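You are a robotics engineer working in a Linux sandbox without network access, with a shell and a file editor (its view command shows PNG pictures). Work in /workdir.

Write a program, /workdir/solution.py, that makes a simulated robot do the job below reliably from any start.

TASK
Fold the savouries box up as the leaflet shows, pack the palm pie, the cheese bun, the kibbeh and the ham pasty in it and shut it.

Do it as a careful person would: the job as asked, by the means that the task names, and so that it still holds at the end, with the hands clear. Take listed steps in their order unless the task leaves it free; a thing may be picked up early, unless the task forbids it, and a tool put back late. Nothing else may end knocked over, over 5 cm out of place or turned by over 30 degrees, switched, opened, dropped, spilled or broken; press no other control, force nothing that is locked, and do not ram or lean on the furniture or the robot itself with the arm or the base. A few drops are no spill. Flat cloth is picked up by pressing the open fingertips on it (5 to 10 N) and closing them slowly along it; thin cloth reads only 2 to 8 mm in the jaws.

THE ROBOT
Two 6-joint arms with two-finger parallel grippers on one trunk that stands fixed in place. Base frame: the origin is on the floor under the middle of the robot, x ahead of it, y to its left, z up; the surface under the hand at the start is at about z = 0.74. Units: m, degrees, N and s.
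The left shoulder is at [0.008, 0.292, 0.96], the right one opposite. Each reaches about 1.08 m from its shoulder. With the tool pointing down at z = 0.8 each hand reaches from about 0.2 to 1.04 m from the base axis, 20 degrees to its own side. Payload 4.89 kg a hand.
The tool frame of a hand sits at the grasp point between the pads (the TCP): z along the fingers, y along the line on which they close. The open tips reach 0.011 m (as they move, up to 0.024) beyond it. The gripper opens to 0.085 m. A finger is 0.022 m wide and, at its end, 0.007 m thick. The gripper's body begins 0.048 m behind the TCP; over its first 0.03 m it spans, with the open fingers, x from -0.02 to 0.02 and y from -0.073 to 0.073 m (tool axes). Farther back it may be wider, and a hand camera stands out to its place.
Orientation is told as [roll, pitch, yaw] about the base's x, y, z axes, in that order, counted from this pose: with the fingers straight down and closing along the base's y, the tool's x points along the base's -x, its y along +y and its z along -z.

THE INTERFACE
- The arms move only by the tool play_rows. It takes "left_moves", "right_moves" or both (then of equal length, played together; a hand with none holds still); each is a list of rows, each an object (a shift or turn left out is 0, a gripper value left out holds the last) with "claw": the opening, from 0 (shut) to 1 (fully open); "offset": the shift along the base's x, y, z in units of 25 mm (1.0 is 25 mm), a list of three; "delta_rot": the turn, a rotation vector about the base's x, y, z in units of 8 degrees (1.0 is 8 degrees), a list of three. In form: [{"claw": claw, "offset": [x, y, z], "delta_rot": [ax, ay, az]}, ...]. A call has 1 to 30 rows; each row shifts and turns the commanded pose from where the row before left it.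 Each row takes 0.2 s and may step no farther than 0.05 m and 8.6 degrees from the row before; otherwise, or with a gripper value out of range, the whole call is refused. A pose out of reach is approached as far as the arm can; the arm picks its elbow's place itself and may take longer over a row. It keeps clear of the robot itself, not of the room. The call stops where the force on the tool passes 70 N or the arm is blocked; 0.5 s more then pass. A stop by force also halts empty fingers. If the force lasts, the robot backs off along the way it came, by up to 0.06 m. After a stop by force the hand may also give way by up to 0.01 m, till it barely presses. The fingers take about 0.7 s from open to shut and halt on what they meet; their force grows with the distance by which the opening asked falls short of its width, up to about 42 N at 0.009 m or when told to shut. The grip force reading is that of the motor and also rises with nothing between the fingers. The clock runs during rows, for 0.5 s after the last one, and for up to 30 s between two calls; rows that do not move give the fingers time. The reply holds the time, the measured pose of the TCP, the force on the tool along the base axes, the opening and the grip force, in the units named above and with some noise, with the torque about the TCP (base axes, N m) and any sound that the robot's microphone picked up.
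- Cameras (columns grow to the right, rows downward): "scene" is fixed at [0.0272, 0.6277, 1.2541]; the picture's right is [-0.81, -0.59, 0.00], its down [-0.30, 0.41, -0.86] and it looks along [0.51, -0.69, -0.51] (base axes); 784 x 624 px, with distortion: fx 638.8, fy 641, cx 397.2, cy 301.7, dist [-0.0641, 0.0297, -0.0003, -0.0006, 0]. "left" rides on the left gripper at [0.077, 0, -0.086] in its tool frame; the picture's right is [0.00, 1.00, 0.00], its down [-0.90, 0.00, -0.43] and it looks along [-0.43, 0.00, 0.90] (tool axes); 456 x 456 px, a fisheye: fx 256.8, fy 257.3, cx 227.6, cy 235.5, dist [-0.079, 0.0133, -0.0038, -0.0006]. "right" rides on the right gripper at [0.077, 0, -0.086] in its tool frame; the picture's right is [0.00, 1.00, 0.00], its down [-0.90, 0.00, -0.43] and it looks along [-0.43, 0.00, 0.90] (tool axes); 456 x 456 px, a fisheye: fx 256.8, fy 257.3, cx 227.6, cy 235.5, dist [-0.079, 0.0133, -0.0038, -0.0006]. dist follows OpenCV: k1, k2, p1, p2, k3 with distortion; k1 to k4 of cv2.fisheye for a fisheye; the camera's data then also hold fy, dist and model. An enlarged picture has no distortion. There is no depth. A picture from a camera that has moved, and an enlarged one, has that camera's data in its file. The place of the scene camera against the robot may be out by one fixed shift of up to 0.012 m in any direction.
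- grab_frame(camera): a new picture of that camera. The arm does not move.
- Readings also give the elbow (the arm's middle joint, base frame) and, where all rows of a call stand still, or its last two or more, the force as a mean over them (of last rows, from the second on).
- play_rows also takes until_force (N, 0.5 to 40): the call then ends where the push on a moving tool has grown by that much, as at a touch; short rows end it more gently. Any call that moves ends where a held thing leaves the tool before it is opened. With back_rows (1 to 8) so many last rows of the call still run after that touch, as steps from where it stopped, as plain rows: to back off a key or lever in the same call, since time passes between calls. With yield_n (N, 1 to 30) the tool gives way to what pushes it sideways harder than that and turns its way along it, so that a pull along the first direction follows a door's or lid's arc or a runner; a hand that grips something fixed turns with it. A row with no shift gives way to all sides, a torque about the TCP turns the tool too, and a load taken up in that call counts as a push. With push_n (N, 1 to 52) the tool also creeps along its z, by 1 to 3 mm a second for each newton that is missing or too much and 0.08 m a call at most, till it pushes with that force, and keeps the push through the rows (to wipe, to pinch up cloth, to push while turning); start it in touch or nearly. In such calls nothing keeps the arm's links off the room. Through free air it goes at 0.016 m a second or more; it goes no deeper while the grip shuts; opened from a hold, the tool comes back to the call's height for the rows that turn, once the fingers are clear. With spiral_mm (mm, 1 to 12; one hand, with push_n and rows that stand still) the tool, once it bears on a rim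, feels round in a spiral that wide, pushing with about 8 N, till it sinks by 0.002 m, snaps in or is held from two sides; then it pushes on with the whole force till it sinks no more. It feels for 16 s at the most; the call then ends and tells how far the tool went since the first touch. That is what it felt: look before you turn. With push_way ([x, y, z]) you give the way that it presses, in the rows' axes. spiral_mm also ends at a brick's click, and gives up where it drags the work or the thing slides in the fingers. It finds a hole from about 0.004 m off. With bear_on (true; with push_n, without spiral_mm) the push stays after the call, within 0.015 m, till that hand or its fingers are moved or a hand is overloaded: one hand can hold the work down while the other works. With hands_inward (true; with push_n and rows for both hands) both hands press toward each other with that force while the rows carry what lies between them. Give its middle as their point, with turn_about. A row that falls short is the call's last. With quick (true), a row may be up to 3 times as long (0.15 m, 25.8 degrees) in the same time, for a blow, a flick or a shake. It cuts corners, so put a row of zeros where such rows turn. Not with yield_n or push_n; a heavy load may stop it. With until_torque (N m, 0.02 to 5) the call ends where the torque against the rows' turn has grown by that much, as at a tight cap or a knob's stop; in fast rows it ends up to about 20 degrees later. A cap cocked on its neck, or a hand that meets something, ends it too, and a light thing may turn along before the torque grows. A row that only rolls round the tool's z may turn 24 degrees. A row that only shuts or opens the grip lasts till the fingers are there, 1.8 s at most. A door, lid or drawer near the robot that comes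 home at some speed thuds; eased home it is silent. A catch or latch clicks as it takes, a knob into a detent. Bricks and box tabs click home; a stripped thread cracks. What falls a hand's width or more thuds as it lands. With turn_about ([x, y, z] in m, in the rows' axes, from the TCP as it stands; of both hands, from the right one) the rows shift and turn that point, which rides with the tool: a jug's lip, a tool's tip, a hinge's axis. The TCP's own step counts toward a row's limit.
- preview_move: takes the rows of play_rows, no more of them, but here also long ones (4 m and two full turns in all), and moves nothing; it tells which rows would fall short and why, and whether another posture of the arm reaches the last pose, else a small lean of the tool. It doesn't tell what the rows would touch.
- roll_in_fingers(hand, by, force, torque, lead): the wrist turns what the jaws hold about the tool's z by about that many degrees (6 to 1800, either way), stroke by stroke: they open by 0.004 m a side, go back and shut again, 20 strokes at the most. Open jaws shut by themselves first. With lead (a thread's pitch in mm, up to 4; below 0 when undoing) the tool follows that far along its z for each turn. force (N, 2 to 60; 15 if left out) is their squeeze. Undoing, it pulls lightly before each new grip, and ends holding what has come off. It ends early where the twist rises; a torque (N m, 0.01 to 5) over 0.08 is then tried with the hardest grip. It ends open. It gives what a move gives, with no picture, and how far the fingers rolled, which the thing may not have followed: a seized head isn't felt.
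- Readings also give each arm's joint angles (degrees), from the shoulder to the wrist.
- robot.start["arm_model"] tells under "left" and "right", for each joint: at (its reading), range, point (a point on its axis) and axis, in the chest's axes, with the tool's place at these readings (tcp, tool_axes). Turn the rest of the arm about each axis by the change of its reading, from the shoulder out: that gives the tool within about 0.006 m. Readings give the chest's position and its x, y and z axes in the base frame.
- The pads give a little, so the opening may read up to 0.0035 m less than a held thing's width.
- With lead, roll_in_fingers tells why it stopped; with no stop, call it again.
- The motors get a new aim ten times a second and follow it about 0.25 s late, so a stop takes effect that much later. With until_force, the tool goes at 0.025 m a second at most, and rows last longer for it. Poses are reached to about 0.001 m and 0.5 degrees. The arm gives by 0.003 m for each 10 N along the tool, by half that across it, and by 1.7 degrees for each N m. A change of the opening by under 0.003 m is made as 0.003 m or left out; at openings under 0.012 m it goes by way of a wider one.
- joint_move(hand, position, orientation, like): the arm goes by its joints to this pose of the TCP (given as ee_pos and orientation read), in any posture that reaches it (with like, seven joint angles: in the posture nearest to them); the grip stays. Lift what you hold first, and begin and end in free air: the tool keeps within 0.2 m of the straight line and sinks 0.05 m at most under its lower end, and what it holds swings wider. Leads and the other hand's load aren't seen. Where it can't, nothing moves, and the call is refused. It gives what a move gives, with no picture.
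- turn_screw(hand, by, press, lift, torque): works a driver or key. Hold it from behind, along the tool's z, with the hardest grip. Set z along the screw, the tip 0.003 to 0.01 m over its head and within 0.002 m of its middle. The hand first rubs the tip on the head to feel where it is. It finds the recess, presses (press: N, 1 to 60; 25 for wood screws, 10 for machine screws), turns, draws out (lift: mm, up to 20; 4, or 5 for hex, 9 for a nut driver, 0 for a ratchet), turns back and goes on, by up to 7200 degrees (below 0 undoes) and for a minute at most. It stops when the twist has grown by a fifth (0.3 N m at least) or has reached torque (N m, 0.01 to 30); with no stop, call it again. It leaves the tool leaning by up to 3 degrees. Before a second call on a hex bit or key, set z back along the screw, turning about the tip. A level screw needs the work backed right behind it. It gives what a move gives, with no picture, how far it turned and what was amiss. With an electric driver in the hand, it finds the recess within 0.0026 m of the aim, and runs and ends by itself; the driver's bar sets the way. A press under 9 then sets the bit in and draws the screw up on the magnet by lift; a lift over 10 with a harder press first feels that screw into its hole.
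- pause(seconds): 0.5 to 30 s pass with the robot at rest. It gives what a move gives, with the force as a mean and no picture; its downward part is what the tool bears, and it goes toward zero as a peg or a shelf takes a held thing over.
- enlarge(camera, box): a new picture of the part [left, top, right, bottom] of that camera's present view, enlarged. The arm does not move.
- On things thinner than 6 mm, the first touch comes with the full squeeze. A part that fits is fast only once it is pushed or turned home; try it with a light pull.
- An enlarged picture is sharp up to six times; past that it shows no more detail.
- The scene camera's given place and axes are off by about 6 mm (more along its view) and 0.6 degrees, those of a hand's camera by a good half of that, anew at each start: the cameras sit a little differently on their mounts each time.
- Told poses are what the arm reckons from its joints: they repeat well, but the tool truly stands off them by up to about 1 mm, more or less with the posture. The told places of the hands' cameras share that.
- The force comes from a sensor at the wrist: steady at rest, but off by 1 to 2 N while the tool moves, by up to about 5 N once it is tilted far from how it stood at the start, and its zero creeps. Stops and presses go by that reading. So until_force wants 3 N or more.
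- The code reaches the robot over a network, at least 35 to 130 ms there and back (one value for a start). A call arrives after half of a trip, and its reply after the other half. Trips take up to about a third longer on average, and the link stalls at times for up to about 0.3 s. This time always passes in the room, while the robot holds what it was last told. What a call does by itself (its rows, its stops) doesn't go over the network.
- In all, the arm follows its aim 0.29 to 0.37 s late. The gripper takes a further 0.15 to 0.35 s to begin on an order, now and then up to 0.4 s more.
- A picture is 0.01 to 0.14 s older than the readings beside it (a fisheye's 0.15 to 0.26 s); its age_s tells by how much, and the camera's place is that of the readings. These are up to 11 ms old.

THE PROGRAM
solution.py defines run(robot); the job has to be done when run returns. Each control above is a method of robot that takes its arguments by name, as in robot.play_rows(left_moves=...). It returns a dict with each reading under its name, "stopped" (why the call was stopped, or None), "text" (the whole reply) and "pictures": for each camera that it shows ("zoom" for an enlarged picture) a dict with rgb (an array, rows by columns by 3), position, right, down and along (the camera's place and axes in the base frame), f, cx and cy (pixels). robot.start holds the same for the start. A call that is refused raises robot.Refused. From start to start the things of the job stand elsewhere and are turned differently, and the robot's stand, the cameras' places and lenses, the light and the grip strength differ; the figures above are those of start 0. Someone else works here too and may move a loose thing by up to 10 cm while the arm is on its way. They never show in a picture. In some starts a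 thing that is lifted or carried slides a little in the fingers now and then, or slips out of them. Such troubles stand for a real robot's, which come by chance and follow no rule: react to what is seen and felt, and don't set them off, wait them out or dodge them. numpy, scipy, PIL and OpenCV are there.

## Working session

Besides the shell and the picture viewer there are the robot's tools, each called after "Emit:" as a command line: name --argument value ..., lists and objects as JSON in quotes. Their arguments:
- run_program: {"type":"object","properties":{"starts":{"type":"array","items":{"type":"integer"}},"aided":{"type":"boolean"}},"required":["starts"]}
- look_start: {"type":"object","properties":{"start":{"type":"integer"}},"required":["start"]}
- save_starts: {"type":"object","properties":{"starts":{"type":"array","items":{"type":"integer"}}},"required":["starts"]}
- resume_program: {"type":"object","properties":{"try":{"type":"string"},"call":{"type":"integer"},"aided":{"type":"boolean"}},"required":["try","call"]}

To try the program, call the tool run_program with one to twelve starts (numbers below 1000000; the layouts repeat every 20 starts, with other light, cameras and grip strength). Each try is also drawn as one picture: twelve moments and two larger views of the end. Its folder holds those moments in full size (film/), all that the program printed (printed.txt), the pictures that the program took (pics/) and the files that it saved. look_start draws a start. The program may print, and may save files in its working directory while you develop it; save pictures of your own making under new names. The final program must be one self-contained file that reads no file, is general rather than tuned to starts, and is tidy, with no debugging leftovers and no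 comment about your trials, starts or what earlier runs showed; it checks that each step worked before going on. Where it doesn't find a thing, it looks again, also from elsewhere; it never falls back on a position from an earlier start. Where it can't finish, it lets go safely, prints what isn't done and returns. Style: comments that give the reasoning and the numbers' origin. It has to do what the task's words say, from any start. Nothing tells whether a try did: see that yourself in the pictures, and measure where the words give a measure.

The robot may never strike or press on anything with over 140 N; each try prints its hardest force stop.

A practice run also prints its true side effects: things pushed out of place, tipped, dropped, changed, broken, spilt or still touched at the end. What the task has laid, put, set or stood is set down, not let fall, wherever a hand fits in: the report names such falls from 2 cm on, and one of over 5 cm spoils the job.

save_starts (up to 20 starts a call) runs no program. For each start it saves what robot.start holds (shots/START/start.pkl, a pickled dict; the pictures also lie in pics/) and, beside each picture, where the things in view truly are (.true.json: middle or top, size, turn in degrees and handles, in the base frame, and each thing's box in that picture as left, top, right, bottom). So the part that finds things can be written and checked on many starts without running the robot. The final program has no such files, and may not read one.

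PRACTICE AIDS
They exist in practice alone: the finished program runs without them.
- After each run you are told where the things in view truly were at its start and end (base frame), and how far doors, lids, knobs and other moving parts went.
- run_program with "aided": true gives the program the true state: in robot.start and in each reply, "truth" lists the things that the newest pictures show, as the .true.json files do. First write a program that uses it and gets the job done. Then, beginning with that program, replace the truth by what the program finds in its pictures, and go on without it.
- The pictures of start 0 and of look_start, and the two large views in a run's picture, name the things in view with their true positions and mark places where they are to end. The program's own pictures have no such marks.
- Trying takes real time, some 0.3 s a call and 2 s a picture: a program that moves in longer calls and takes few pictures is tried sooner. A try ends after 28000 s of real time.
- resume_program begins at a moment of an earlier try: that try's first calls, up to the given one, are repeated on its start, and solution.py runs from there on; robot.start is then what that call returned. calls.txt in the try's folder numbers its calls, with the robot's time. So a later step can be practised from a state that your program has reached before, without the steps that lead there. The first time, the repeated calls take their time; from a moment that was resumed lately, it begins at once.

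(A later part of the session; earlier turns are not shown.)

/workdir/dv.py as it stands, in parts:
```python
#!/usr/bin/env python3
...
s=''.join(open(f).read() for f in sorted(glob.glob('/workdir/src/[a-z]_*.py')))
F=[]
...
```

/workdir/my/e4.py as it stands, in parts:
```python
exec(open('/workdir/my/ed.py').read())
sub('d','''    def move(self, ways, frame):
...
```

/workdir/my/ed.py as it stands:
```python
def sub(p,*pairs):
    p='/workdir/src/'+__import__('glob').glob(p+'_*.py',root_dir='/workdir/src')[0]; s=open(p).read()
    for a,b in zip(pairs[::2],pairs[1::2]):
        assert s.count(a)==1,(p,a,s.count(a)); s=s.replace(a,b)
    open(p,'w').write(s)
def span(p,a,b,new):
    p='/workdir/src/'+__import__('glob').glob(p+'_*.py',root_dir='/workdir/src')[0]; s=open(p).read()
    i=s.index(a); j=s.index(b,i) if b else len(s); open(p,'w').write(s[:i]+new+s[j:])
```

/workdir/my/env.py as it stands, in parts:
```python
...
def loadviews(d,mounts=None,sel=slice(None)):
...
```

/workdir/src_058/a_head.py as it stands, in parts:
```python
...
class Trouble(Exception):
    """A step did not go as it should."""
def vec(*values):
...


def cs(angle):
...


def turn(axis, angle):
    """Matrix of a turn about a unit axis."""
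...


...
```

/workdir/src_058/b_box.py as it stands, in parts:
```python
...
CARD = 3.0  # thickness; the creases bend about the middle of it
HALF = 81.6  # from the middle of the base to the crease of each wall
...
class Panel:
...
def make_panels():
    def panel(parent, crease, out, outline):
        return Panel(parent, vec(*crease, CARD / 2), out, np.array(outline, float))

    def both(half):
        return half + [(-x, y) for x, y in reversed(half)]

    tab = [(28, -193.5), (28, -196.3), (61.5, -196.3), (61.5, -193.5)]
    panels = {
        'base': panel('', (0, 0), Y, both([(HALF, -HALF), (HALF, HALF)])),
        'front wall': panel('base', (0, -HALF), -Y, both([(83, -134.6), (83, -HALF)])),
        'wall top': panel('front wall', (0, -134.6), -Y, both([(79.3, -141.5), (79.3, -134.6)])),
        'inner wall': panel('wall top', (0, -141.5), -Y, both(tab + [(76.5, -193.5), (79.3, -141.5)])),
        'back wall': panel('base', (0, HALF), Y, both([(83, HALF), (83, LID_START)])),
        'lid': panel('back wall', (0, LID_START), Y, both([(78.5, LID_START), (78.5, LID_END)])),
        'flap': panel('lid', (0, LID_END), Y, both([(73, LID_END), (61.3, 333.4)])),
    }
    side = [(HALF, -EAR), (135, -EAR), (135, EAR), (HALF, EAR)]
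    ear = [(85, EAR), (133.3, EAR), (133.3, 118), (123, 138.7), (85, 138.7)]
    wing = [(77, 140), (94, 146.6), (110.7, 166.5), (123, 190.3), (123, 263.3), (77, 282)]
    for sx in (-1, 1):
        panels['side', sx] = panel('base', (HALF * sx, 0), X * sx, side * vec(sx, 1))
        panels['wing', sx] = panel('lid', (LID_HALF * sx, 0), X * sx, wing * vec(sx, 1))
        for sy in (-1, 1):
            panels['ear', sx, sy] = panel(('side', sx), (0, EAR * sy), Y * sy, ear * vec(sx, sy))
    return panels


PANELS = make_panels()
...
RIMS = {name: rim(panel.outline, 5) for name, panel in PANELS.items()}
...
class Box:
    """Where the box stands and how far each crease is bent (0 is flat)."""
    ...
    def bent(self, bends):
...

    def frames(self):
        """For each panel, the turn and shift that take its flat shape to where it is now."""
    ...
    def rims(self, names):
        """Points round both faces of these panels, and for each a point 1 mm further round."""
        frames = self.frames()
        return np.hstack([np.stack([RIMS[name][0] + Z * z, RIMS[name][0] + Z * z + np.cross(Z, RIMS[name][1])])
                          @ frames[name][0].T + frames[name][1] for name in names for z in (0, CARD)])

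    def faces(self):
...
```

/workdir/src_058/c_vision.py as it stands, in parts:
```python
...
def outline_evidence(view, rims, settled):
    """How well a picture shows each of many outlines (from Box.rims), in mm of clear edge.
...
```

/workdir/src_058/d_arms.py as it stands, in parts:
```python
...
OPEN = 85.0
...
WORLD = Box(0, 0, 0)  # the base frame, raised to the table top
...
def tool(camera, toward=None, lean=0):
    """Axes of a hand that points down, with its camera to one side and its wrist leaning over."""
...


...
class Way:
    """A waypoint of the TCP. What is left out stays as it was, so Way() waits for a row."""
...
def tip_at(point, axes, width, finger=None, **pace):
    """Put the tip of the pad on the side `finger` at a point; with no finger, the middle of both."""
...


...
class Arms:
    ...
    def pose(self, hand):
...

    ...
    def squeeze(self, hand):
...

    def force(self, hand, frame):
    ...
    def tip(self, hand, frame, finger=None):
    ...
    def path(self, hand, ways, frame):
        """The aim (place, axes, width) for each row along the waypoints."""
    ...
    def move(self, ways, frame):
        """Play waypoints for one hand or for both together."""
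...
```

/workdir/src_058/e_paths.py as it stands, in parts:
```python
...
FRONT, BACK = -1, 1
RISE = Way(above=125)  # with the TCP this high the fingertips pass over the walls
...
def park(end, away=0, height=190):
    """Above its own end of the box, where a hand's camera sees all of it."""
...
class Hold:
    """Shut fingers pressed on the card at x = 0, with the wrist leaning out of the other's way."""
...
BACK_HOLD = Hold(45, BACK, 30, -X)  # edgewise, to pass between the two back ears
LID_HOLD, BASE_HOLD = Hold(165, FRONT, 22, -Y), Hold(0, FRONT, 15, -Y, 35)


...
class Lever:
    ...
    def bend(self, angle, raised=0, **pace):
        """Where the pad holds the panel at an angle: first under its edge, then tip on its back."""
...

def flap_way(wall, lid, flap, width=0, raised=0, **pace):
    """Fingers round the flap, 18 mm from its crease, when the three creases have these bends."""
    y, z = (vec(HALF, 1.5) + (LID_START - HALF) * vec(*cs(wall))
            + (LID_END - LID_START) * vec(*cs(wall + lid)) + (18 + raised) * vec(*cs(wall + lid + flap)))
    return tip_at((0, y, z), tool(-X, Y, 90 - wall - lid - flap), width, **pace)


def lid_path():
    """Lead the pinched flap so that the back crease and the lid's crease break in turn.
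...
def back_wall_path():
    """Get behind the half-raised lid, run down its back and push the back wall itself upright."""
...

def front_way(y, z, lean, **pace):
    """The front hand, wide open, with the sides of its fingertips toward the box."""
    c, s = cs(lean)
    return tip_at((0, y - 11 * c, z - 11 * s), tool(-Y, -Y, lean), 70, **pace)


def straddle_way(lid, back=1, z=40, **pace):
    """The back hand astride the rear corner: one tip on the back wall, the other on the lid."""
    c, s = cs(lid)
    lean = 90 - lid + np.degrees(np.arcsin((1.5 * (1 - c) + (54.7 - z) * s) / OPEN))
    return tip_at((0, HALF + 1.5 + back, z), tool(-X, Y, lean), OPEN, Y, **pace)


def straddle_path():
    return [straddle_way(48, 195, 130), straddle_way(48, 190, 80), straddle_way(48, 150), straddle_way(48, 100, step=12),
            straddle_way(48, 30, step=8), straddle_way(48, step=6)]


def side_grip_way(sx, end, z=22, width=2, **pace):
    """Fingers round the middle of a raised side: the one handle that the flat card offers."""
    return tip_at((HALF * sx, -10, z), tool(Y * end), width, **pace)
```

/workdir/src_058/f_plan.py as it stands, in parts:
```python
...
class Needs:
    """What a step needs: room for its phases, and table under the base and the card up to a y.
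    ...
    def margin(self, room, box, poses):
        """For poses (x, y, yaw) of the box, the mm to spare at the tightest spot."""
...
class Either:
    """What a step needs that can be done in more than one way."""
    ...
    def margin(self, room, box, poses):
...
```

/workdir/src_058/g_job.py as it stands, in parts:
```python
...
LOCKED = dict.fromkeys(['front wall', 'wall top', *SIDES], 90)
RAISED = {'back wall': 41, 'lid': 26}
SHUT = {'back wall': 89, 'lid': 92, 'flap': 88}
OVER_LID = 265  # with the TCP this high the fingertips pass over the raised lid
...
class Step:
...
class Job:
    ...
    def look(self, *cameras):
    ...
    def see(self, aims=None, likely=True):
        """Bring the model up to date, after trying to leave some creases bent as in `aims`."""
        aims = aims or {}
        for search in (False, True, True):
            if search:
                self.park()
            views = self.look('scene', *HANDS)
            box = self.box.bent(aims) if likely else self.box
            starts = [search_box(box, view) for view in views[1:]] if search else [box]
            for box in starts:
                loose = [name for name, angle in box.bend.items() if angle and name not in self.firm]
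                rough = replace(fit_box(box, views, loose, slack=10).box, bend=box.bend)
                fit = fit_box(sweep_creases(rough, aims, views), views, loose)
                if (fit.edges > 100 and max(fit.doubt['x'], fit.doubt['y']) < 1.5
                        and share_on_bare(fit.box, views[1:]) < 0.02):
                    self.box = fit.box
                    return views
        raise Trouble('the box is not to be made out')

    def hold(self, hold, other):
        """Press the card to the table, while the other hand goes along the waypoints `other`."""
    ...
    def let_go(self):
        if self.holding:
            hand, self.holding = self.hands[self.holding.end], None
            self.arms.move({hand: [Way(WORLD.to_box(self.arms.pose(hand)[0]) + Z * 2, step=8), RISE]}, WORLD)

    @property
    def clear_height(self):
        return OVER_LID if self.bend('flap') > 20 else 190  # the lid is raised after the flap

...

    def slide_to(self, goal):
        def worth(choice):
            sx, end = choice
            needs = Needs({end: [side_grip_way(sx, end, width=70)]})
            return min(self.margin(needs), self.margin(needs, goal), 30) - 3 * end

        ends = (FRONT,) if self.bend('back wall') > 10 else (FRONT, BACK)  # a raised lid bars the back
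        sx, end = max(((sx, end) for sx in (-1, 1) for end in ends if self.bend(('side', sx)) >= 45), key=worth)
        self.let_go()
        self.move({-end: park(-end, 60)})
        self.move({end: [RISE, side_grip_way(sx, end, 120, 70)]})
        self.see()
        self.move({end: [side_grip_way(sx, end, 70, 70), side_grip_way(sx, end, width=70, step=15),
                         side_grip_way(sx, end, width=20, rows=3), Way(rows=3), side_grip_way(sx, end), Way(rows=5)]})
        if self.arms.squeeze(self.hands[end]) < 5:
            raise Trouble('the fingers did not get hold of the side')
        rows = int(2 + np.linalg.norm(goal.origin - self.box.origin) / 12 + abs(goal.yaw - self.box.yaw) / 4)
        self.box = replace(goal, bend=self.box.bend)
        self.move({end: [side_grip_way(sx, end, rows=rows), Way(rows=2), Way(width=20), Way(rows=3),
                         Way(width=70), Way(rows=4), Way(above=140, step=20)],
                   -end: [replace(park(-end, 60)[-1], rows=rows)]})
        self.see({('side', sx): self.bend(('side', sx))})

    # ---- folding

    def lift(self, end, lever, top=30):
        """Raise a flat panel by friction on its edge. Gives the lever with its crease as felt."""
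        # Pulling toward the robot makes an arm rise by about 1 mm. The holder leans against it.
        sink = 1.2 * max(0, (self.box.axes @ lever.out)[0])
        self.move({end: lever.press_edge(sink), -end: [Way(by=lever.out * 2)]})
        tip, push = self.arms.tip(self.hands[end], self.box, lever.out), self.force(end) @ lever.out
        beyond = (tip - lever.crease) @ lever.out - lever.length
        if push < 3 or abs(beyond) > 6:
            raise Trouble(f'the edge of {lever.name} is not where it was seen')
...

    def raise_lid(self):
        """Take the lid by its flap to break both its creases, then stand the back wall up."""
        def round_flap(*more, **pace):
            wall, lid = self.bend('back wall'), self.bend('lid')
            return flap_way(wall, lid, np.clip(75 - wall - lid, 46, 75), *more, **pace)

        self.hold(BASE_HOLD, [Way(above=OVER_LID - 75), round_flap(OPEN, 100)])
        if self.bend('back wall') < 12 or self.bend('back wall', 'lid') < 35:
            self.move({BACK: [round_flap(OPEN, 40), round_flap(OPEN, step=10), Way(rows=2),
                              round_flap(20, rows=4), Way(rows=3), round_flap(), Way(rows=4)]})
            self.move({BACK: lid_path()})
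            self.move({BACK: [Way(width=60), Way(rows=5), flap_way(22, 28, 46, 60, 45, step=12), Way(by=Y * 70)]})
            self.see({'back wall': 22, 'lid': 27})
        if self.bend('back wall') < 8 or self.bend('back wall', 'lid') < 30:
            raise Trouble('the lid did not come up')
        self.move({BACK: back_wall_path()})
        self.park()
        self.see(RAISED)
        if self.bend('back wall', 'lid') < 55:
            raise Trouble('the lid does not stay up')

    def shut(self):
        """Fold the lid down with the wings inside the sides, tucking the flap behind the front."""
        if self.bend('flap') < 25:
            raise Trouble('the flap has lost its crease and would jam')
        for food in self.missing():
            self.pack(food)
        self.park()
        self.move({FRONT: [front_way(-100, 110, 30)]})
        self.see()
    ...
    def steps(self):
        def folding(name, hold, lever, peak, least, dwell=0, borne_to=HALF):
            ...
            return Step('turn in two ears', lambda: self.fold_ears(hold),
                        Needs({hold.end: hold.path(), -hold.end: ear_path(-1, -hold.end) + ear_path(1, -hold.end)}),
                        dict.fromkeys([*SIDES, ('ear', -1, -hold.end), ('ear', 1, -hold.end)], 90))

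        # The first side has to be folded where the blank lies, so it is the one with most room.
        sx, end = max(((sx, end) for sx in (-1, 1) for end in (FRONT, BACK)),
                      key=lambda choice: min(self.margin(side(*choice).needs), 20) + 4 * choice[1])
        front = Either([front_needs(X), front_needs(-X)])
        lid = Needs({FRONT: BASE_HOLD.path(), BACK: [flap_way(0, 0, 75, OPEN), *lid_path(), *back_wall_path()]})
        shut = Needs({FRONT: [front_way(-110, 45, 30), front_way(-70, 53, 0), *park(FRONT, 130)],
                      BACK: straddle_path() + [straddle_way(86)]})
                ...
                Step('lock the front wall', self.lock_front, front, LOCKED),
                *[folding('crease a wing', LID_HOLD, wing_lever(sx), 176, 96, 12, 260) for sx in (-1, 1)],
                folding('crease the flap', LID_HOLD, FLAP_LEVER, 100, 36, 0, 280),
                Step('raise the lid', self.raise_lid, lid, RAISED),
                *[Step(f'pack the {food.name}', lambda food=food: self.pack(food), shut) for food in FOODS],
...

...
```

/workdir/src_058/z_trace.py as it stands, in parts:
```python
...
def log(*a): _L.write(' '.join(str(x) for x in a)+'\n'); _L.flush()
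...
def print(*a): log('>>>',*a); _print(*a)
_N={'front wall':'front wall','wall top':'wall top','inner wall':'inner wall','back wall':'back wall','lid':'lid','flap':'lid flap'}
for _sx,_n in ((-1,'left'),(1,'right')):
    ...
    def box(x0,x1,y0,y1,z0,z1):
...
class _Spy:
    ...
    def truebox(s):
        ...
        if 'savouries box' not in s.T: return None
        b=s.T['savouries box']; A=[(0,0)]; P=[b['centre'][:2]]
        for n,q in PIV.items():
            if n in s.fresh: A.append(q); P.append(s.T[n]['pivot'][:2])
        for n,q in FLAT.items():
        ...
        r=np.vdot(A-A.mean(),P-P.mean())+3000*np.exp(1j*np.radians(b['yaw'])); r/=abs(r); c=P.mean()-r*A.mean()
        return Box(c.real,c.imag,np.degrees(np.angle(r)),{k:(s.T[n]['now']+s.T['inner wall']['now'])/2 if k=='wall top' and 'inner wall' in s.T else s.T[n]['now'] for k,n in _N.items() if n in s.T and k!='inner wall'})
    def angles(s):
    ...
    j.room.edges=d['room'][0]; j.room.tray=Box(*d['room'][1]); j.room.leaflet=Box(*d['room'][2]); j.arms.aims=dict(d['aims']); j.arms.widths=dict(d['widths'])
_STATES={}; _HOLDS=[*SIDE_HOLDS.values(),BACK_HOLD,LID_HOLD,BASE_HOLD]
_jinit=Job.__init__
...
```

```bash
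cd /workdir && cat > my/e5.py <<'E'
exec(open('/workdir/my/ed.py').read())
sub('b',"""        'base': panel('', (0, 0), Y, both""","""        # The base is as if hinged to the table: it tips about its back edge to lie on the lid.
        'base': panel('', (0, HALF), -Y, both""",
"""        return np.hstack([np.stack([RIMS[name][0] + Z * z, RIMS[name][0] + Z * z + np.cross(Z, RIMS[name][1])])
                          @ frames[name][0].T + frames[name][1] for name in names for z in (0, CARD)])
""","""        rims = [np.empty((2, 0, 3))]
        for name in names:
            (points, normals), (axes, shift) = RIMS[name], frames[name]
            pairs = np.stack([points, points + np.cross(Z, normals)])
            rims += [(pairs + Z * z) @ axes.T + shift for z in (0, CARD)]
        return np.hstack(rims)
""")
sub('e',"""LID_HOLD, BASE_HOLD = Hold(165, FRONT, 22, -Y), Hold(0, FRONT, 15, -Y, 35)
""","""WALL_HOLD = Hold(118, BACK, 30, -X, 35)
LID_HOLD = Hold(165, FRONT, 22, -Y)
""")
span('e','def flap_way','def front_way','')
sub('e','def straddle_way','''def tipped(point, angle):
    """Where a point of the box's body is when that is tipped about the back crease."""
    crease = PANELS['base'].crease
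    return crease + turn(-X, angle) @ (point - crease)


def tip_over_path():
    """Fold the back crease by pushing the body over onto the held back wall, then ease it back."""
    def at(angle, gap, **pace):
        _, y, z = tipped(vec(0, -HALF - CARD / 2 - gap, 28), angle)
        return front_way(y, z, max(0, 20 - angle / 4), **pace)

    return [RISE, front_way(-105, 110, 20), at(0, 20), Way(rows=2), at(0, 3, step=8), at(0, -5, step=4),
            *[at(a, -5 + a / 45) for a in range(3, 94, 3)], Way(rows=10),
            *[at(a, -3) for a in range(88, 43, -4)], at(44, 15, step=5), Way(above=200, step=20)]


def straddle_way''')
span('e','def side_grip_way',None,'''def side_grip_way(sx, end, tilt=0, lean=0, raised=0, width=2, **pace):
    """Fingers round the middle of a raised side: the one handle that the flat card offers."""
    axes = tool(Y * end, Y, tilt - lean)
    return tip_at(tipped(vec(HALF * sx, -10, 22), tilt) - axes[:, 2] * raised, axes, width, **pace)


''')
sub('g',"RAISED = {'back wall': 41, 'lid': 26}","ON_LID = {'base': 45, 'back wall': 45}",
"""                    self.box = fit.box
                    return views""","""                    self.box = fit.box
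                    if self.bend('base') < 12:  # it cannot rest tipped so little
                        self.box.bend['base'] = 0
                    return views""",
"""return OVER_LID if self.bend('flap') > 20 else 190  # the lid is raised after the flap""",
"""return OVER_LID if self.bend('back wall') > 10 else 190""")
span('g','    def slide_to','    # ---- folding','''    def slide_to(self, goal):
        """Take the box by a side, tip it as far as `goal` is tipped and slide it there."""
        def worth(choice):
            needs = Needs({choice[1]: [side_grip_way(*choice, angle, lean, width=70) for angle in (self.bend('base'), tilt)]})
            return min(self.margin(needs), self.margin(needs, goal), 30) - 3 * choice[1]

        def grip(**how):
            return side_grip_way(sx, end, self.bend('base'), lean, **how)

        tilt = goal.bend.get('base', 0)
        lean = max(tilt, self.bend('base')) / 2
        ends = (FRONT,) if self.bend('back wall') > 10 else (FRONT, BACK)  # a raised lid bars the back
        sx, end = max(((sx, end) for sx in (-1, 1) for end in ends if self.bend(('side', sx)) >= 45), key=worth)
        self.let_go()
        self.move({-end: park(-end, 60, self.clear_height)})
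        self.move({end: [Way(above=125 + 2.5 * self.bend('base')), grip(raised=98, width=70)]})
        self.see()
        self.move({end: [grip(raised=48, width=70), grip(width=70, step=15),
                         grip(width=20, rows=3), Way(rows=3), grip(), Way(rows=5)]})
        if self.arms.squeeze(self.hands[end]) < 5:
            raise Trouble('the fingers did not get hold of the side')
        if abs(tilt - self.bend('base')) > 8:
            # It is tipped a little too far, so that it is sure to bear on the table. The pinch gives.
            angles = np.linspace(self.bend('base'), tilt + 3 * np.sign(tilt - self.bend('base')), 14)
            self.move({end: [side_grip_way(sx, end, angle, lean) for angle in angles]})
        rows = int(2 + np.linalg.norm(goal.origin - self.box.origin) / 12 + abs(goal.yaw - self.box.yaw) / 4)
        self.box = replace(goal, bend={**self.box.bend, 'base': tilt})
        self.move({end: [grip(rows=rows), Way(rows=2), Way(width=20), Way(rows=3),
                         Way(width=70), Way(rows=4), grip(raised=118, width=70, step=20)],
                   -end: [replace(park(-end, 60, self.clear_height)[-1], rows=rows)]})
        self.see({('side', sx): self.bend(('side', sx))})

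''')
span('g','    def raise_lid','    def shut','''    def fold_back(self):
        """Fold the back wall and lid up. The box is left lying on them, ready for wings and flap."""
        self.hold(WALL_HOLD, tip_over_path()[:2])
        self.move({FRONT: tip_over_path()})
        self.see(ON_LID)
        self.park()
        self.see(ON_LID)
        if self.bend('back wall') < 30:
            raise Trouble('the back crease did not take')

    def stand_up(self):
        if self.bend('base'):
            self.slide_to(self.box.bent({'base': 0}))
            self.park()
            self.see(ON_LID, likely=False)
        if self.bend('base'):
            raise Trouble('the box does not stand on its base')

''')
sub('g',"""        lid = Needs({FRONT: BASE_HOLD.path(), BACK: [flap_way(0, 0, 75, OPEN), *lid_path(), *back_wall_path()]})
""","""        back = Needs({BACK: WALL_HOLD.path(), FRONT: tip_over_path()}, borne_to=200)
        stand = Either([Needs({FRONT: [side_grip_way(sx, FRONT, tilt, 23, width=70) for tilt in (0, 46)]}) for sx in (-1, 1)])
""","""                *[folding('crease a wing'""","""                Step('fold up the back wall', self.fold_back, back, ON_LID),
                *[folding('crease a wing'""",
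"Step('raise the lid', self.raise_lid, lid, RAISED)","Step('stand the box up', self.stand_up, stand, ON_LID)")
sub('z',"LID_HOLD,BASE_HOLD]","LID_HOLD,WALL_HOLD]",
"""        b=s.T['savouries box']; A=[(0,0)]; P=[b['centre'][:2]]
        for n,q in PIV.items():
            if n in s.fresh:""","""        b=s.T['savouries box']; tilt=b['tilt']
        if 'front wall' in s.fresh: tilt=np.degrees(np.arcsin(np.clip((s.T['front wall']['pivot'][2]-.7415)/.1632,0,1)))
        if tilt<1.5: tilt=0
        c,_=cs(tilt); A=[]; P=[]
        if 'savouries box' in s.fresh or not s.fresh&set(PIV): A=[(0,81.6-81.6*c)]; P=[b['centre'][:2]]
        for n,q in PIV.items():
            q=(q[0],81.6+(q[1]-81.6)*c)
            if n in s.fresh:""",
"""for k,n in _N.items() if n in s.T and k!='inner wall'})""","""for k,n in _N.items() if n in s.T and k!='inner wall'}|{'base':tilt})""",
"_N={'front wall'","_N={'base':'base','front wall'",
"""            if spy.T['savouries box']['tilt']: o+=f" tilt {spy.T['savouries box']['tilt']}\"""","""            if t.bend['base']: o+=f" tilt {t.bend['base']:.0f}\"""")
E
python my/e5.py && ./dv.py from=058:36:113 stop=6 tries=1 && python -c "
exec(open('/workdir/my/env.py').read())
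import numpy as np
v=loadviews('/workdir/shots/0')[0]
b=Box(470,-36,25); print(outline_evidence(v,np.array([b.rims(['base'])]),b.rims([])))"
```

```text
[67.]
```

Emit:
resume_program --try "058_start36" --call 113 --aided true

```text
start 36: the program ran to its end; ended at 269 s after 25 calls; force stops 0; side effects: none; picture: runs/059_start36/film.png
truly, at the start (base frame, m): savouries box middle [0.541, 0.089, 0.741], turned -10.0 degrees; palm pie middle [0.636, -0.38, 0.758], turned 88.0 degrees; savouries box inside top [0.541, 0.09, 0.743], turned -10.0 degrees; cheese bun middle [0.64, -0.296, 0.758], turned 88.0 degrees; kibbeh middle [0.552, -0.376, 0.758], turned 168.0 degrees; ham pasty middle [0.556, -0.293, 0.755], turned -172.0 degrees; small baking tray middle [0.596, -0.336, 0.744], turned 88.0 degrees; savouries box front wall middle [0.523, -0.018, 0.741], turned to -0.0 degrees (shut 90.0, open 0.0); savouries box wall top middle [0.518, -0.048, 0.741], turned to -0.0 degrees (shut 90.0, open 0.0); savouries box right front ear middle [0.629, -0.036, 0.741], turned to -0.0 degrees (shut 90.0, open 0.0); savouries box right side middle [0.647, 0.07, 0.741], turned to -0.0 degrees (shut 90.0, open 0.0); savouries box inner wall middle [0.513, -0.077, 0.741], turned to -0.0 degrees (shut 90.0, open 0.0); savouries box left front ear middle [0.416, 0.001, 0.741], turned to -0.0 degrees (shut 90.0, open 0.0); savouries box left side middle [0.434, 0.107, 0.741], turned to -0.0 degrees (shut 90.0, open 0.0); savouries box back wall middle [0.559, 0.195, 0.741], turned to -0.0 degrees (shut 90.0, open 0.0); savouries box right back ear middle [0.665, 0.177, 0.741], turned to 0.0 degrees (shut 90.0, open 0.0)
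truly, at the end (base frame, m): savouries box middle [0.544, 0.103, 0.787], turned -10.0 degrees; palm pie middle [0.636, -0.38, 0.758], turned 88.0 degrees; savouries box inside top [0.544, 0.106, 0.788], turned -10.0 degrees; cheese bun middle [0.64, -0.296, 0.758], turned 88.0 degrees; kibbeh middle [0.552, -0.376, 0.758], turned 168.0 degrees; ham pasty middle [0.556, -0.293, 0.755], turned -172.0 degrees; savouries box wall top middle [0.538, 0.069, 0.876], turned to 82.0 degrees (shut 90.0, open 0.0); savouries box front wall middle [0.535, 0.051, 0.855], turned to 89.5 degrees (shut 90.0, open 0.0); savouries box inner wall middle [0.536, 0.058, 0.852], turned to 97.2 degrees (shut 90.0, open 0.0); savouries box lid middle [0.577, 0.298, 0.742], turned to -0.2 degrees (shut 90.0, open 0.0); savouries box lid flap middle [0.594, 0.395, 0.742], turned to 0.0 degrees (shut 90.0, open 0.0); savouries box left side middle [0.465, 0.132, 0.809], turned to 88.9 degrees (shut 90.0, open 0.0); savouries box right side middle [0.627, 0.104, 0.809], turned to 88.9 degrees (shut 90.0, open 0.0); savouries box left lid wing middle [0.482, 0.318, 0.742], turned to 0.0 degrees (shut 90.0, open 0.0); savouries box right lid wing middle [0.674, 0.284, 0.742], turned to 0.0 degrees (shut 90.0, open 0.0); savouries box left back ear middle [0.505, 0.192, 0.765], turned to 87.6 degrees (shut 90.0, open 0.0)
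truly, parts that move: savouries box front wall turns from 90 (shut) to 0 (open) degrees: -0 at the start, -0 to 121.1 on the way, 89.5 at the end; savouries box wall top turns from 90 (shut) to 0 (open) degrees: -0 at the start, -0 to 82.1 on the way, 82 at the end; savouries box right front ear turns from 90 (shut) to 0 (open) degrees: -0 at the start, -0.6 to 157.3 on the way, 89.6 at the end; savouries box right side turns from 90 (shut) to 0 (open) degrees: -0 at the start, -0 to 109.1 on the way, 88.9 at the end; savouries box inner wall turns from 90 (shut) to 0 (open) degrees: -0 at the start, -0 to 116.3 on the way, 97.2 at the end; savouries box left front ear turns from 90 (shut) to 0 (open) degrees: -0 at the start, -1.4 to 157.4 on the way, 89.6 at the end; savouries box left side turns from 90 (shut) to 0 (open) degrees: -0 at the start, -0 to 109.5 on the way, 88.9 at the end; savouries box back wall turns from 90 (shut) to 0 (open) degrees: -0 at the start, -0.2 to 58.7 on the way, 34.3 at the end
```

```bash
cd /workdir && cat runs/059_start36/log.txt
```

```text
survey (541.0 88.9 -9.8) {-1: 'right', 1: 'left'} err(-0.0 -0.5 0.0)
#114 237s hold:1244<fold_back L(-0 118 128)w0g20.3 R(-0 -114 106)F(1 -1 3)w70 FW=90 IW=97 LBE=89 LFE=90 LS=89 RBE=88 RFE=90 WT=82 
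  see#118  [e711 d0.2 b0.000] err(0.1 -0.1 -0.3) LBE=85/89 0.3s RS=89
#119 240s hold:1246<fold_back L(-0 117 3)F(-5 -3 15)w0g20.6  
#120 241s hold:1250<fold_back L(-0 117 3)F(-5 -3 33)w0g20.3  
#121 242s hold:1250<fold_back L(-0 117 3)F(-2 1 35)w0g20.5  
  see#125  [e549 d0.2 b0.001] err(0.7 -0.2 -0.1) LBE=85/89 0.3s 
#128 260s fold_back:1445 L(-0 117 3)F(-2 1 35)w0g20.7 R(-1 -39 184)w70 tilt 34 BW=34 
  see#132  [e351 d0.5 b0.002] err(0.2 -0.6 -0.3)  0.7s 
#133 264s let_go:1261<park L(-1 117 104)w0g20.2 tilt 34  
#134 268s park:1269<fold_back L(-1 259 253)w84 R(-0 -138 254)w85 tilt 34  
      trim left [-1.2 -0.7 -1.1] 0.1deg
      trim right [-0.   1.6 -0.2] 0.3deg
  see#138  [e630 d0.3 b0.000] err(0.2 0.7 -0.2)  0.7s 
== DONE 5 fold up the back wall at call 138, 269s
STOP
```

View /workdir/runs/059_start36/film.png

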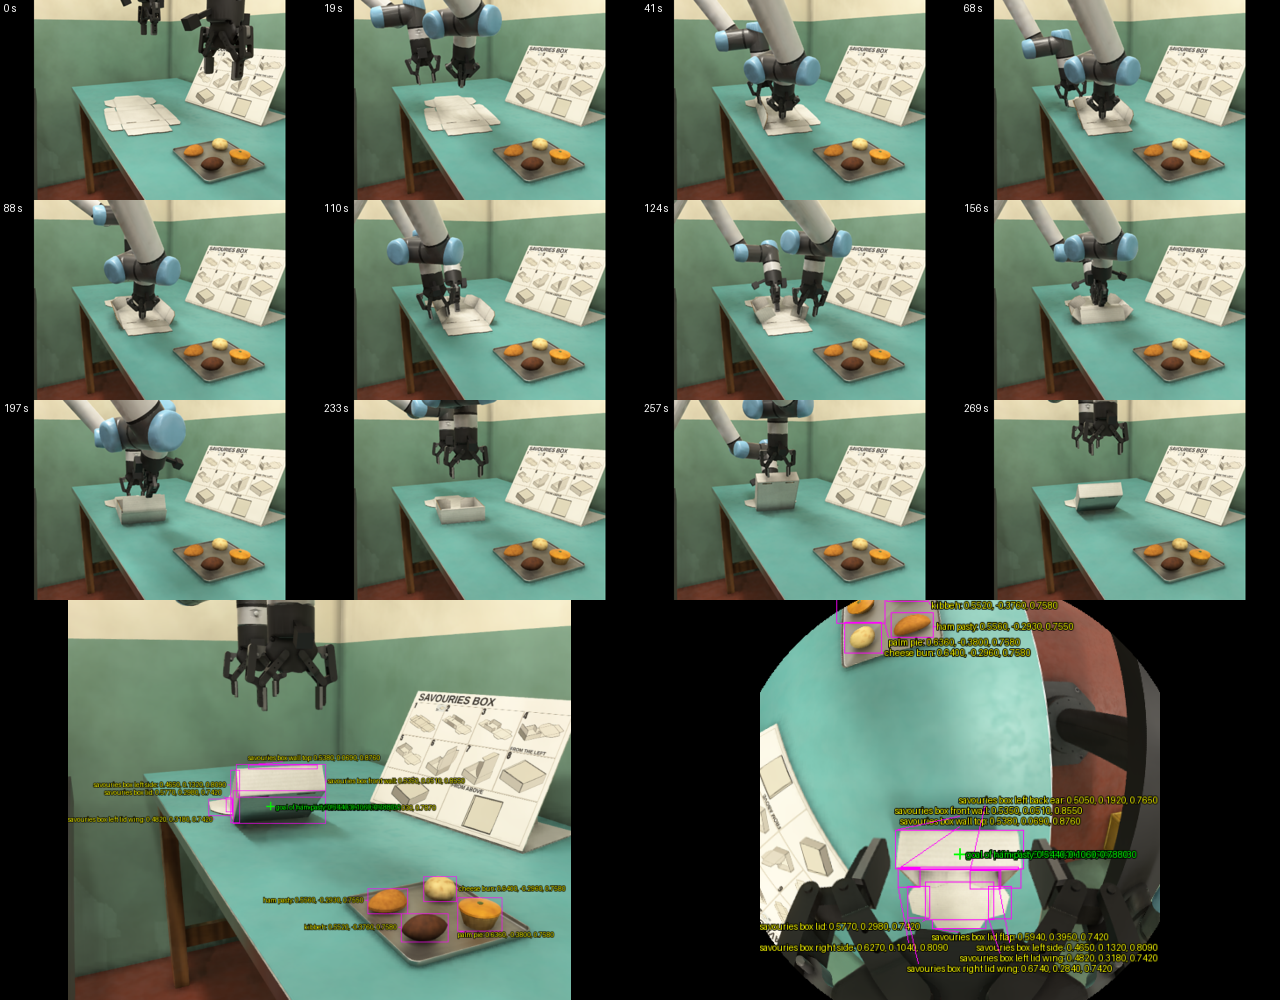

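```bash
cd /workdir && cat > my/x4.py <<'E'
def _fb(s):
    s.hold(WALL_HOLD, tip_over_path()[:2])
    P=tip_over_path()
    cuts=[0,6,9,12,15,18,21,24,27,30,33,36,38,44,len(P)]
    for a,b in zip(cuts,cuts[1:]):
        s.move({FRONT:P[a:b]}); s.look('scene'); t=s.robot.truebox().bend
        h=s.hands[FRONT]; tip=s.arms.tip(h,s.box); ax=s.box.axes.T@s.arms.pose(h)[1]; e=tip-ax[:,0]*11
        q=tipped(e,-t['base'])
        log('    ',b,f"tilt {t['base']:.0f} BW {t['back wall']:.0f} lid {t['lid']:.0f} FW {t['front wall']:.0f} edge in body",q,'F',turn(X,t['base'])@s.force(FRONT),'hold',s.force(BACK),s.arms.tip(s.hands[BACK],s.box))
Job.fold_back=_fb
E
./dv.py from=058:36:113 stop=6 tries=1 extra=my/x4.py
```

```text
(no output)
```

Emit:
resume_program --try "058_start36" --call 113 --aided true

```text
start 36: the program ran to its end; ended at 284 s after 54 calls; force stops 0; side effects: pp box back is still touched; picture: runs/060_start36/film.png
truly, at the start (base frame, m): savouries box middle [0.541, 0.089, 0.741], turned -10.0 degrees; palm pie middle [0.636, -0.38, 0.758], turned 88.0 degrees; savouries box inside top [0.541, 0.09, 0.743], turned -10.0 degrees; cheese bun middle [0.64, -0.296, 0.758], turned 88.0 degrees; kibbeh middle [0.552, -0.376, 0.758], turned 168.0 degrees; ham pasty middle [0.556, -0.293, 0.755], turned -172.0 degrees; small baking tray middle [0.596, -0.336, 0.744], turned 88.0 degrees; savouries box front wall middle [0.523, -0.018, 0.741], turned to -0.0 degrees (shut 90.0, open 0.0); savouries box wall top middle [0.518, -0.048, 0.741], turned to -0.0 degrees (shut 90.0, open 0.0); savouries box right front ear middle [0.629, -0.036, 0.741], turned to -0.0 degrees (shut 90.0, open 0.0); savouries box right side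 middle [0.647, 0.07, 0.741], turned to -0.0 degrees (shut 90.0, open 0.0); savouries box inner wall middle [0.513, -0.077, 0.741], turned to -0.0 degrees (shut 90.0, open 0.0); savouries box left front ear middle [0.416, 0.001, 0.741], turned to -0.0 degrees (shut 90.0, open 0.0); savouries box left side middle [0.434, 0.107, 0.741], turned to -0.0 degrees (shut 90.0, open 0.0); savouries box back wall middle [0.559, 0.195, 0.741], turned to -0.0 degrees (shut 90.0, open 0.0); savouries box right back ear middle [0.665, 0.177, 0.741], turned to 0.0 degrees (shut 90.0, open 0.0)
truly, at the end (base frame, m): savouries box middle [0.545, 0.108, 0.794], turned -10.0 degrees; palm pie middle [0.636, -0.38, 0.758], turned 88.0 degrees; savouries box inside top [0.545, 0.11, 0.794], turned -10.0 degrees; cheese bun middle [0.64, -0.296, 0.758], turned 88.0 degrees; kibbeh middle [0.552, -0.376, 0.758], turned 168.0 degrees; ham pasty middle [0.556, -0.293, 0.755], turned -172.0 degrees; savouries box back wall middle [0.56, 0.196, 0.741], turned to 39.6 degrees (shut 90.0, open 0.0); savouries box right back ear middle [0.61, 0.177, 0.763], turned to 86.8 degrees (shut 90.0, open 0.0); savouries box left back ear middle [0.506, 0.194, 0.764], turned to 87.6 degrees (shut 90.0, open 0.0); savouries box wall top middle [0.54, 0.082, 0.885], turned to 81.9 degrees (shut 90.0, open 0.0); savouries box front wall middle [0.537, 0.063, 0.866], turned to 89.5 degrees (shut 90.0, open 0.0); savouries box inner wall middle [0.538, 0.069, 0.863], turned to 97.2 degrees (shut 90.0, open 0.0); savouries box lid middle [0.577, 0.298, 0.742], turned to 0.5 degrees (shut 90.0, open 0.0); savouries box left front ear middle [0.485, 0.075, 0.864], turned to 89.6 degrees (shut 90.0, open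 0.0); savouries box right front ear middle [0.589, 0.057, 0.864], turned to 89.6 degrees (shut 90.0, open 0.0); savouries box right lid wing middle [0.674, 0.285, 0.742], turned to 0.0 degrees (shut 90.0, open 0.0)
truly, parts that move: savouries box front wall turns from 90 (shut) to 0 (open) degrees: -0 at the start, -0 to 90.5 on the way, 89.5 at the end; savouries box wall top turns from 90 (shut) to 0 (open) degrees: -0 at the start, -0 to 82.1 on the way, 81.9 at the end; savouries box right front ear turns from 90 (shut) to 0 (open) degrees: -0 at the start, -0 to 90.6 on the way, 89.6 at the end; savouries box right side turns from 90 (shut) to 0 (open) degrees: -0 at the start, -0 to 88.9 on the way, 88.8 at the end; savouries box inner wall turns from 90 (shut) to 0 (open) degrees: -0 at the start, -0 to 97.2 on the way, 97.2 at the end; savouries box left front ear turns from 90 (shut) to 0 (open) degrees: -0 at the start, -0 to 90.6 on the way, 89.6 at the end; savouries box left side turns from 90 (shut) to 0 (open) degrees: -0 at the start, -0 to 88.9 on the way, 88.9 at the end; savouries box back wall turns from 90 (shut) to 0 (open) degrees: -0 at the start, -0 to 90.7 on the way, 39.6 at the end
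```

```bash
cd /workdir && grep "edge in" runs/060_start36/log.txt; grep '!' runs/060_start36/log.txt
```

```text
     6 tilt 0 BW 0 lid 0 FW 90 edge in body [ -0.2 -82.1  28.9] F [ -0.6 -16.2   4.9] hold [ 0.2  0.2 33.6] [ -0.3 117.7   3.1]
     9 tilt 9 BW 9 lid 0 FW 90 edge in body [ -0.2 -82.1  28. ] F [  0.7 -16.4   2.7] hold [-0.1  1.  33.3] [ -0.4 117.8   3.1]
     12 tilt 18 BW 18 lid 0 FW 90 edge in body [ -0.4 -82.   28.1] F [ -0.1 -14.7   2.2] hold [ 0.1  0.7 33.3] [ -0.4 117.8   3.1]
     15 tilt 28 BW 28 lid 0 FW 90 edge in body [ -0.4 -82.1  28. ] F [ -0.1 -13.    1.4] hold [ 0.1  0.7 33.5] [ -0.4 117.8   3.1]
     18 tilt 37 BW 37 lid 0 FW 90 edge in body [ -0.2 -81.9  28.3] F [  0.1 -10.7   1. ] hold [ 0.1  0.5 33.5] [ -0.4 117.9   3.1]
     21 tilt 46 BW 46 lid 0 FW 90 edge in body [ -0.5 -82.1  28. ] F [ -0.7 -10.    0.7] hold [ 0.2  0.4 33.6] [ -0.4 117.9   3.1]
     24 tilt 54 BW 54 lid 0 FW 90 edge in body [ -0.4 -81.9  28.9] F [-0.7 -9.3  0.2] hold [-0.   0.6 33.2] [ -0.4 117.9   3.1]
     27 tilt 64 BW 64 lid 0 FW 90 edge in body [ -0.6 -82.3  27.9] F [-0.6 -5.9 -0.5] hold [ 0.5  0.4 33.8] [ -0.4 117.9   3.1]
     30 tilt 72 BW 72 lid 0 FW 90 edge in body [ -0.6 -81.9  28.8] F [-0.4 -5.9 -0.7] hold [ 0.2  0.3 33.8] [ -0.4 117.9   3.1]
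     33 tilt 82 BW 81 lid 0 FW 90 edge in body [ -0.8 -82.2  27.7] F [ 0.6 -5.6 -0.7] hold [ 0.4  0.2 33.6] [ -0.4 117.9   3.1]
     36 tilt 90 BW 90 lid 0 FW 90 edge in body [ -0.8 -82.6  28.9] F [-1.9 -4.9 -1.7] hold [ 0.   0.4 33.6] [ -0.4 117.9   3.1]
     38 tilt 90 BW 91 lid 0 FW 90 edge in body [ -0.2 -82.2  36.7] F [ 0.7 -6.7 -4.1] hold [ 0.2  0.8 33.5] [ -0.4 117.9   3.1]
     44 tilt 66 BW 67 lid 0 FW 90 edge in body [ -0.4 -81.8  34.9] F [ 1.9 -6.5  1.4] hold [-0.2  0.3 33.5] [ -0.4 117.9   3.1]
     52 tilt 40 BW 40 lid 0 FW 90 edge in body [  -1.  -121.3   72. ] F [ 0.9 -1.1  0.3] hold [-0.3  0.4 33.7] [ -0.4 117.9   3.1]
```

```bash
cd /workdir && cat > my/e6.py <<'E'
exec(open('/workdir/my/ed.py').read())
sub('e',"at(0, -5, step=4),\n            *[at(a, -5 + a / 45) for a in range(3, 94, 3)], Way(rows=10),\n            *[at(a, -3) for a in range(88, 43, -4)], at(44, 15, step=5)",
"at(0, -4, step=4),\n            *[at(a, -4) for a in range(3, 94, 3)], Way(rows=15),\n            *[at(a, -3) for a in range(88, 43, -4)], at(44, 15, step=5)")
span('e','def straddle_path','def side_grip_way','''def straddle_path():
    """Come under the end of the leaning lid, push it up and run down its back to the corner."""
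    def at(r, angle, **pace):
        return tip_at(vec(0, HALF, 0) + r * vec(0, *cs(angle)), straddle_way(48).axes, OPEN, -Y, **pace)

    return [at(290, 42), at(232, 21), *[at(197, a, step=15) for a in range(25, 68, 6)],
            straddle_way(48, 100, step=12), straddle_way(48, 30, step=8), straddle_way(48, step=6)]


''')
sub('g',"ON_LID = {'base': 45, 'back wall': 45}","ON_LID = {'base': 37, 'back wall': 37}",
"+ Z * 2, step=8), RISE]}, WORLD)","+ Z * 2, step=8),\n                                   Way(by=Z * 24, step=8), RISE]}, WORLD)",
"side_grip_way(sx, FRONT, tilt, 23, width=70) for tilt in (0, 46)","side_grip_way(sx, FRONT, tilt, 19, width=70) for tilt in (0, 38)",
"""        self.see(ON_LID)
        self.park()
        self.see(ON_LID)
        if self.bend('back wall') < 30:""","""        self.park()
        self.see(ON_LID)
        if self.bend('back wall') < 27:""")
E
python my/e6.py && ./dv.py from=058:36:113 tries=1
```

```text
(no output)
```

Emit:
resume_program --try "058_start36" --call 113 --aided true

```text
start 36: the program ran to its end; ended at 602 s after 243 calls; force stops 0; side effects: none; picture: runs/061_start36/film.png
truly, at the start (base frame, m): savouries box middle [0.541, 0.089, 0.741], turned -10.0 degrees; palm pie middle [0.636, -0.38, 0.758], turned 88.0 degrees; savouries box inside top [0.541, 0.09, 0.743], turned -10.0 degrees; cheese bun middle [0.64, -0.296, 0.758], turned 88.0 degrees; kibbeh middle [0.552, -0.376, 0.758], turned 168.0 degrees; ham pasty middle [0.556, -0.293, 0.755], turned -172.0 degrees; small baking tray middle [0.596, -0.336, 0.744], turned 88.0 degrees; savouries box front wall middle [0.523, -0.018, 0.741], turned to -0.0 degrees (shut 90.0, open 0.0); savouries box wall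 top middle [0.518, -0.048, 0.741], turned to -0.0 degrees (shut 90.0, open 0.0); savouries box right front ear middle [0.629, -0.036, 0.741], turned to -0.0 degrees (shut 90.0, open 0.0); savouries box right side middle [0.647, 0.07, 0.741], turned to -0.0 degrees (shut 90.0, open 0.0); savouries box inner wall middle [0.513, -0.077, 0.741], turned to -0.0 degrees (shut 90.0, open 0.0); savouries box left front ear middle [0.416, 0.001, 0.741], turned to -0.0 degrees (shut 90.0, open 0.0); savouries box left side middle [0.434, 0.107, 0.741], turned to -0.0 degrees (shut 90.0, open 0.0); savouries box back wall middle [0.559, 0.195, 0.741], turned to -0.0 degrees (shut 90.0, open 0.0); savouries box right back ear middle [0.665, 0.177, 0.741], turned to 0.0 degrees (shut 90.0, open 0.0)
truly, at the end (base frame, m): savouries box wall top middle [0.528, 0.013, 0.795], turned to 81.9 degrees (shut 90.0, open 0.0); savouries box front wall middle [0.528, 0.01, 0.768], turned to 89.5 degrees (shut 90.0, open 0.0); savouries box lid flap middle [0.53, 0.021, 0.772], turned to 87.1 degrees (shut 90.0, open 0.0); savouries box inner wall middle [0.529, 0.017, 0.769], turned to 97.3 degrees (shut 90.0, open 0.0); savouries box lid middle [0.543, 0.097, 0.794], turned to 92.6 degrees (shut 90.0, open 0.0); savouries box left lid wing middle [0.469, 0.107, 0.774], turned to 96.6 degrees (shut 90.0, open 0.0); savouries box left side middle [0.462, 0.105, 0.768], turned to 89.9 degrees (shut 90.0, open 0.0); savouries box right side middle [0.623, 0.076, 0.768], turned to 89.3 degrees (shut 90.0, open 0.0); savouries box back wall middle [0.557, 0.172, 0.768], turned to 87.7 degrees (shut 90.0, open 0.0); small baking tray middle [0.596, -0.336, 0.744], turned 88.0 degrees;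 savouries box leaflet middle [0.948, 0.005, 0.873], turned -80.0 degrees
truly, parts that move: savouries box front wall turns from 90 (shut) to 0 (open) degrees: -0 at the start, -0 to 90.5 on the way, 89.5 at the end; savouries box wall top turns from 90 (shut) to 0 (open) degrees: -0 at the start, -0 to 82.1 on the way, 81.9 at the end; savouries box right front ear turns from 90 (shut) to 0 (open) degrees: -0 at the start, -0 to 90.3 on the way, 89.6 at the end; savouries box right side turns from 90 (shut) to 0 (open) degrees: -0 at the start, -0 to 89.3 on the way, 89.3 at the end; savouries box inner wall turns from 90 (shut) to 0 (open) degrees: -0 at the start, -0 to 97.3 on the way, 97.3 at the end; savouries box left front ear turns from 90 (shut) to 0 (open) degrees: -0 at the start, -0 to 90.3 on the way, 89.6 at the end; savouries box left side turns from 90 (shut) to 0 (open) degrees: -0 at the start, -0 to 89.9 on the way, 89.9 at the end; savouries box back wall turns from 90 (shut) to 0 (open) degrees: -0 at the start, -0 to 90.5 on the way, 87.7 at the end
The box is folded, packed and shut.
```

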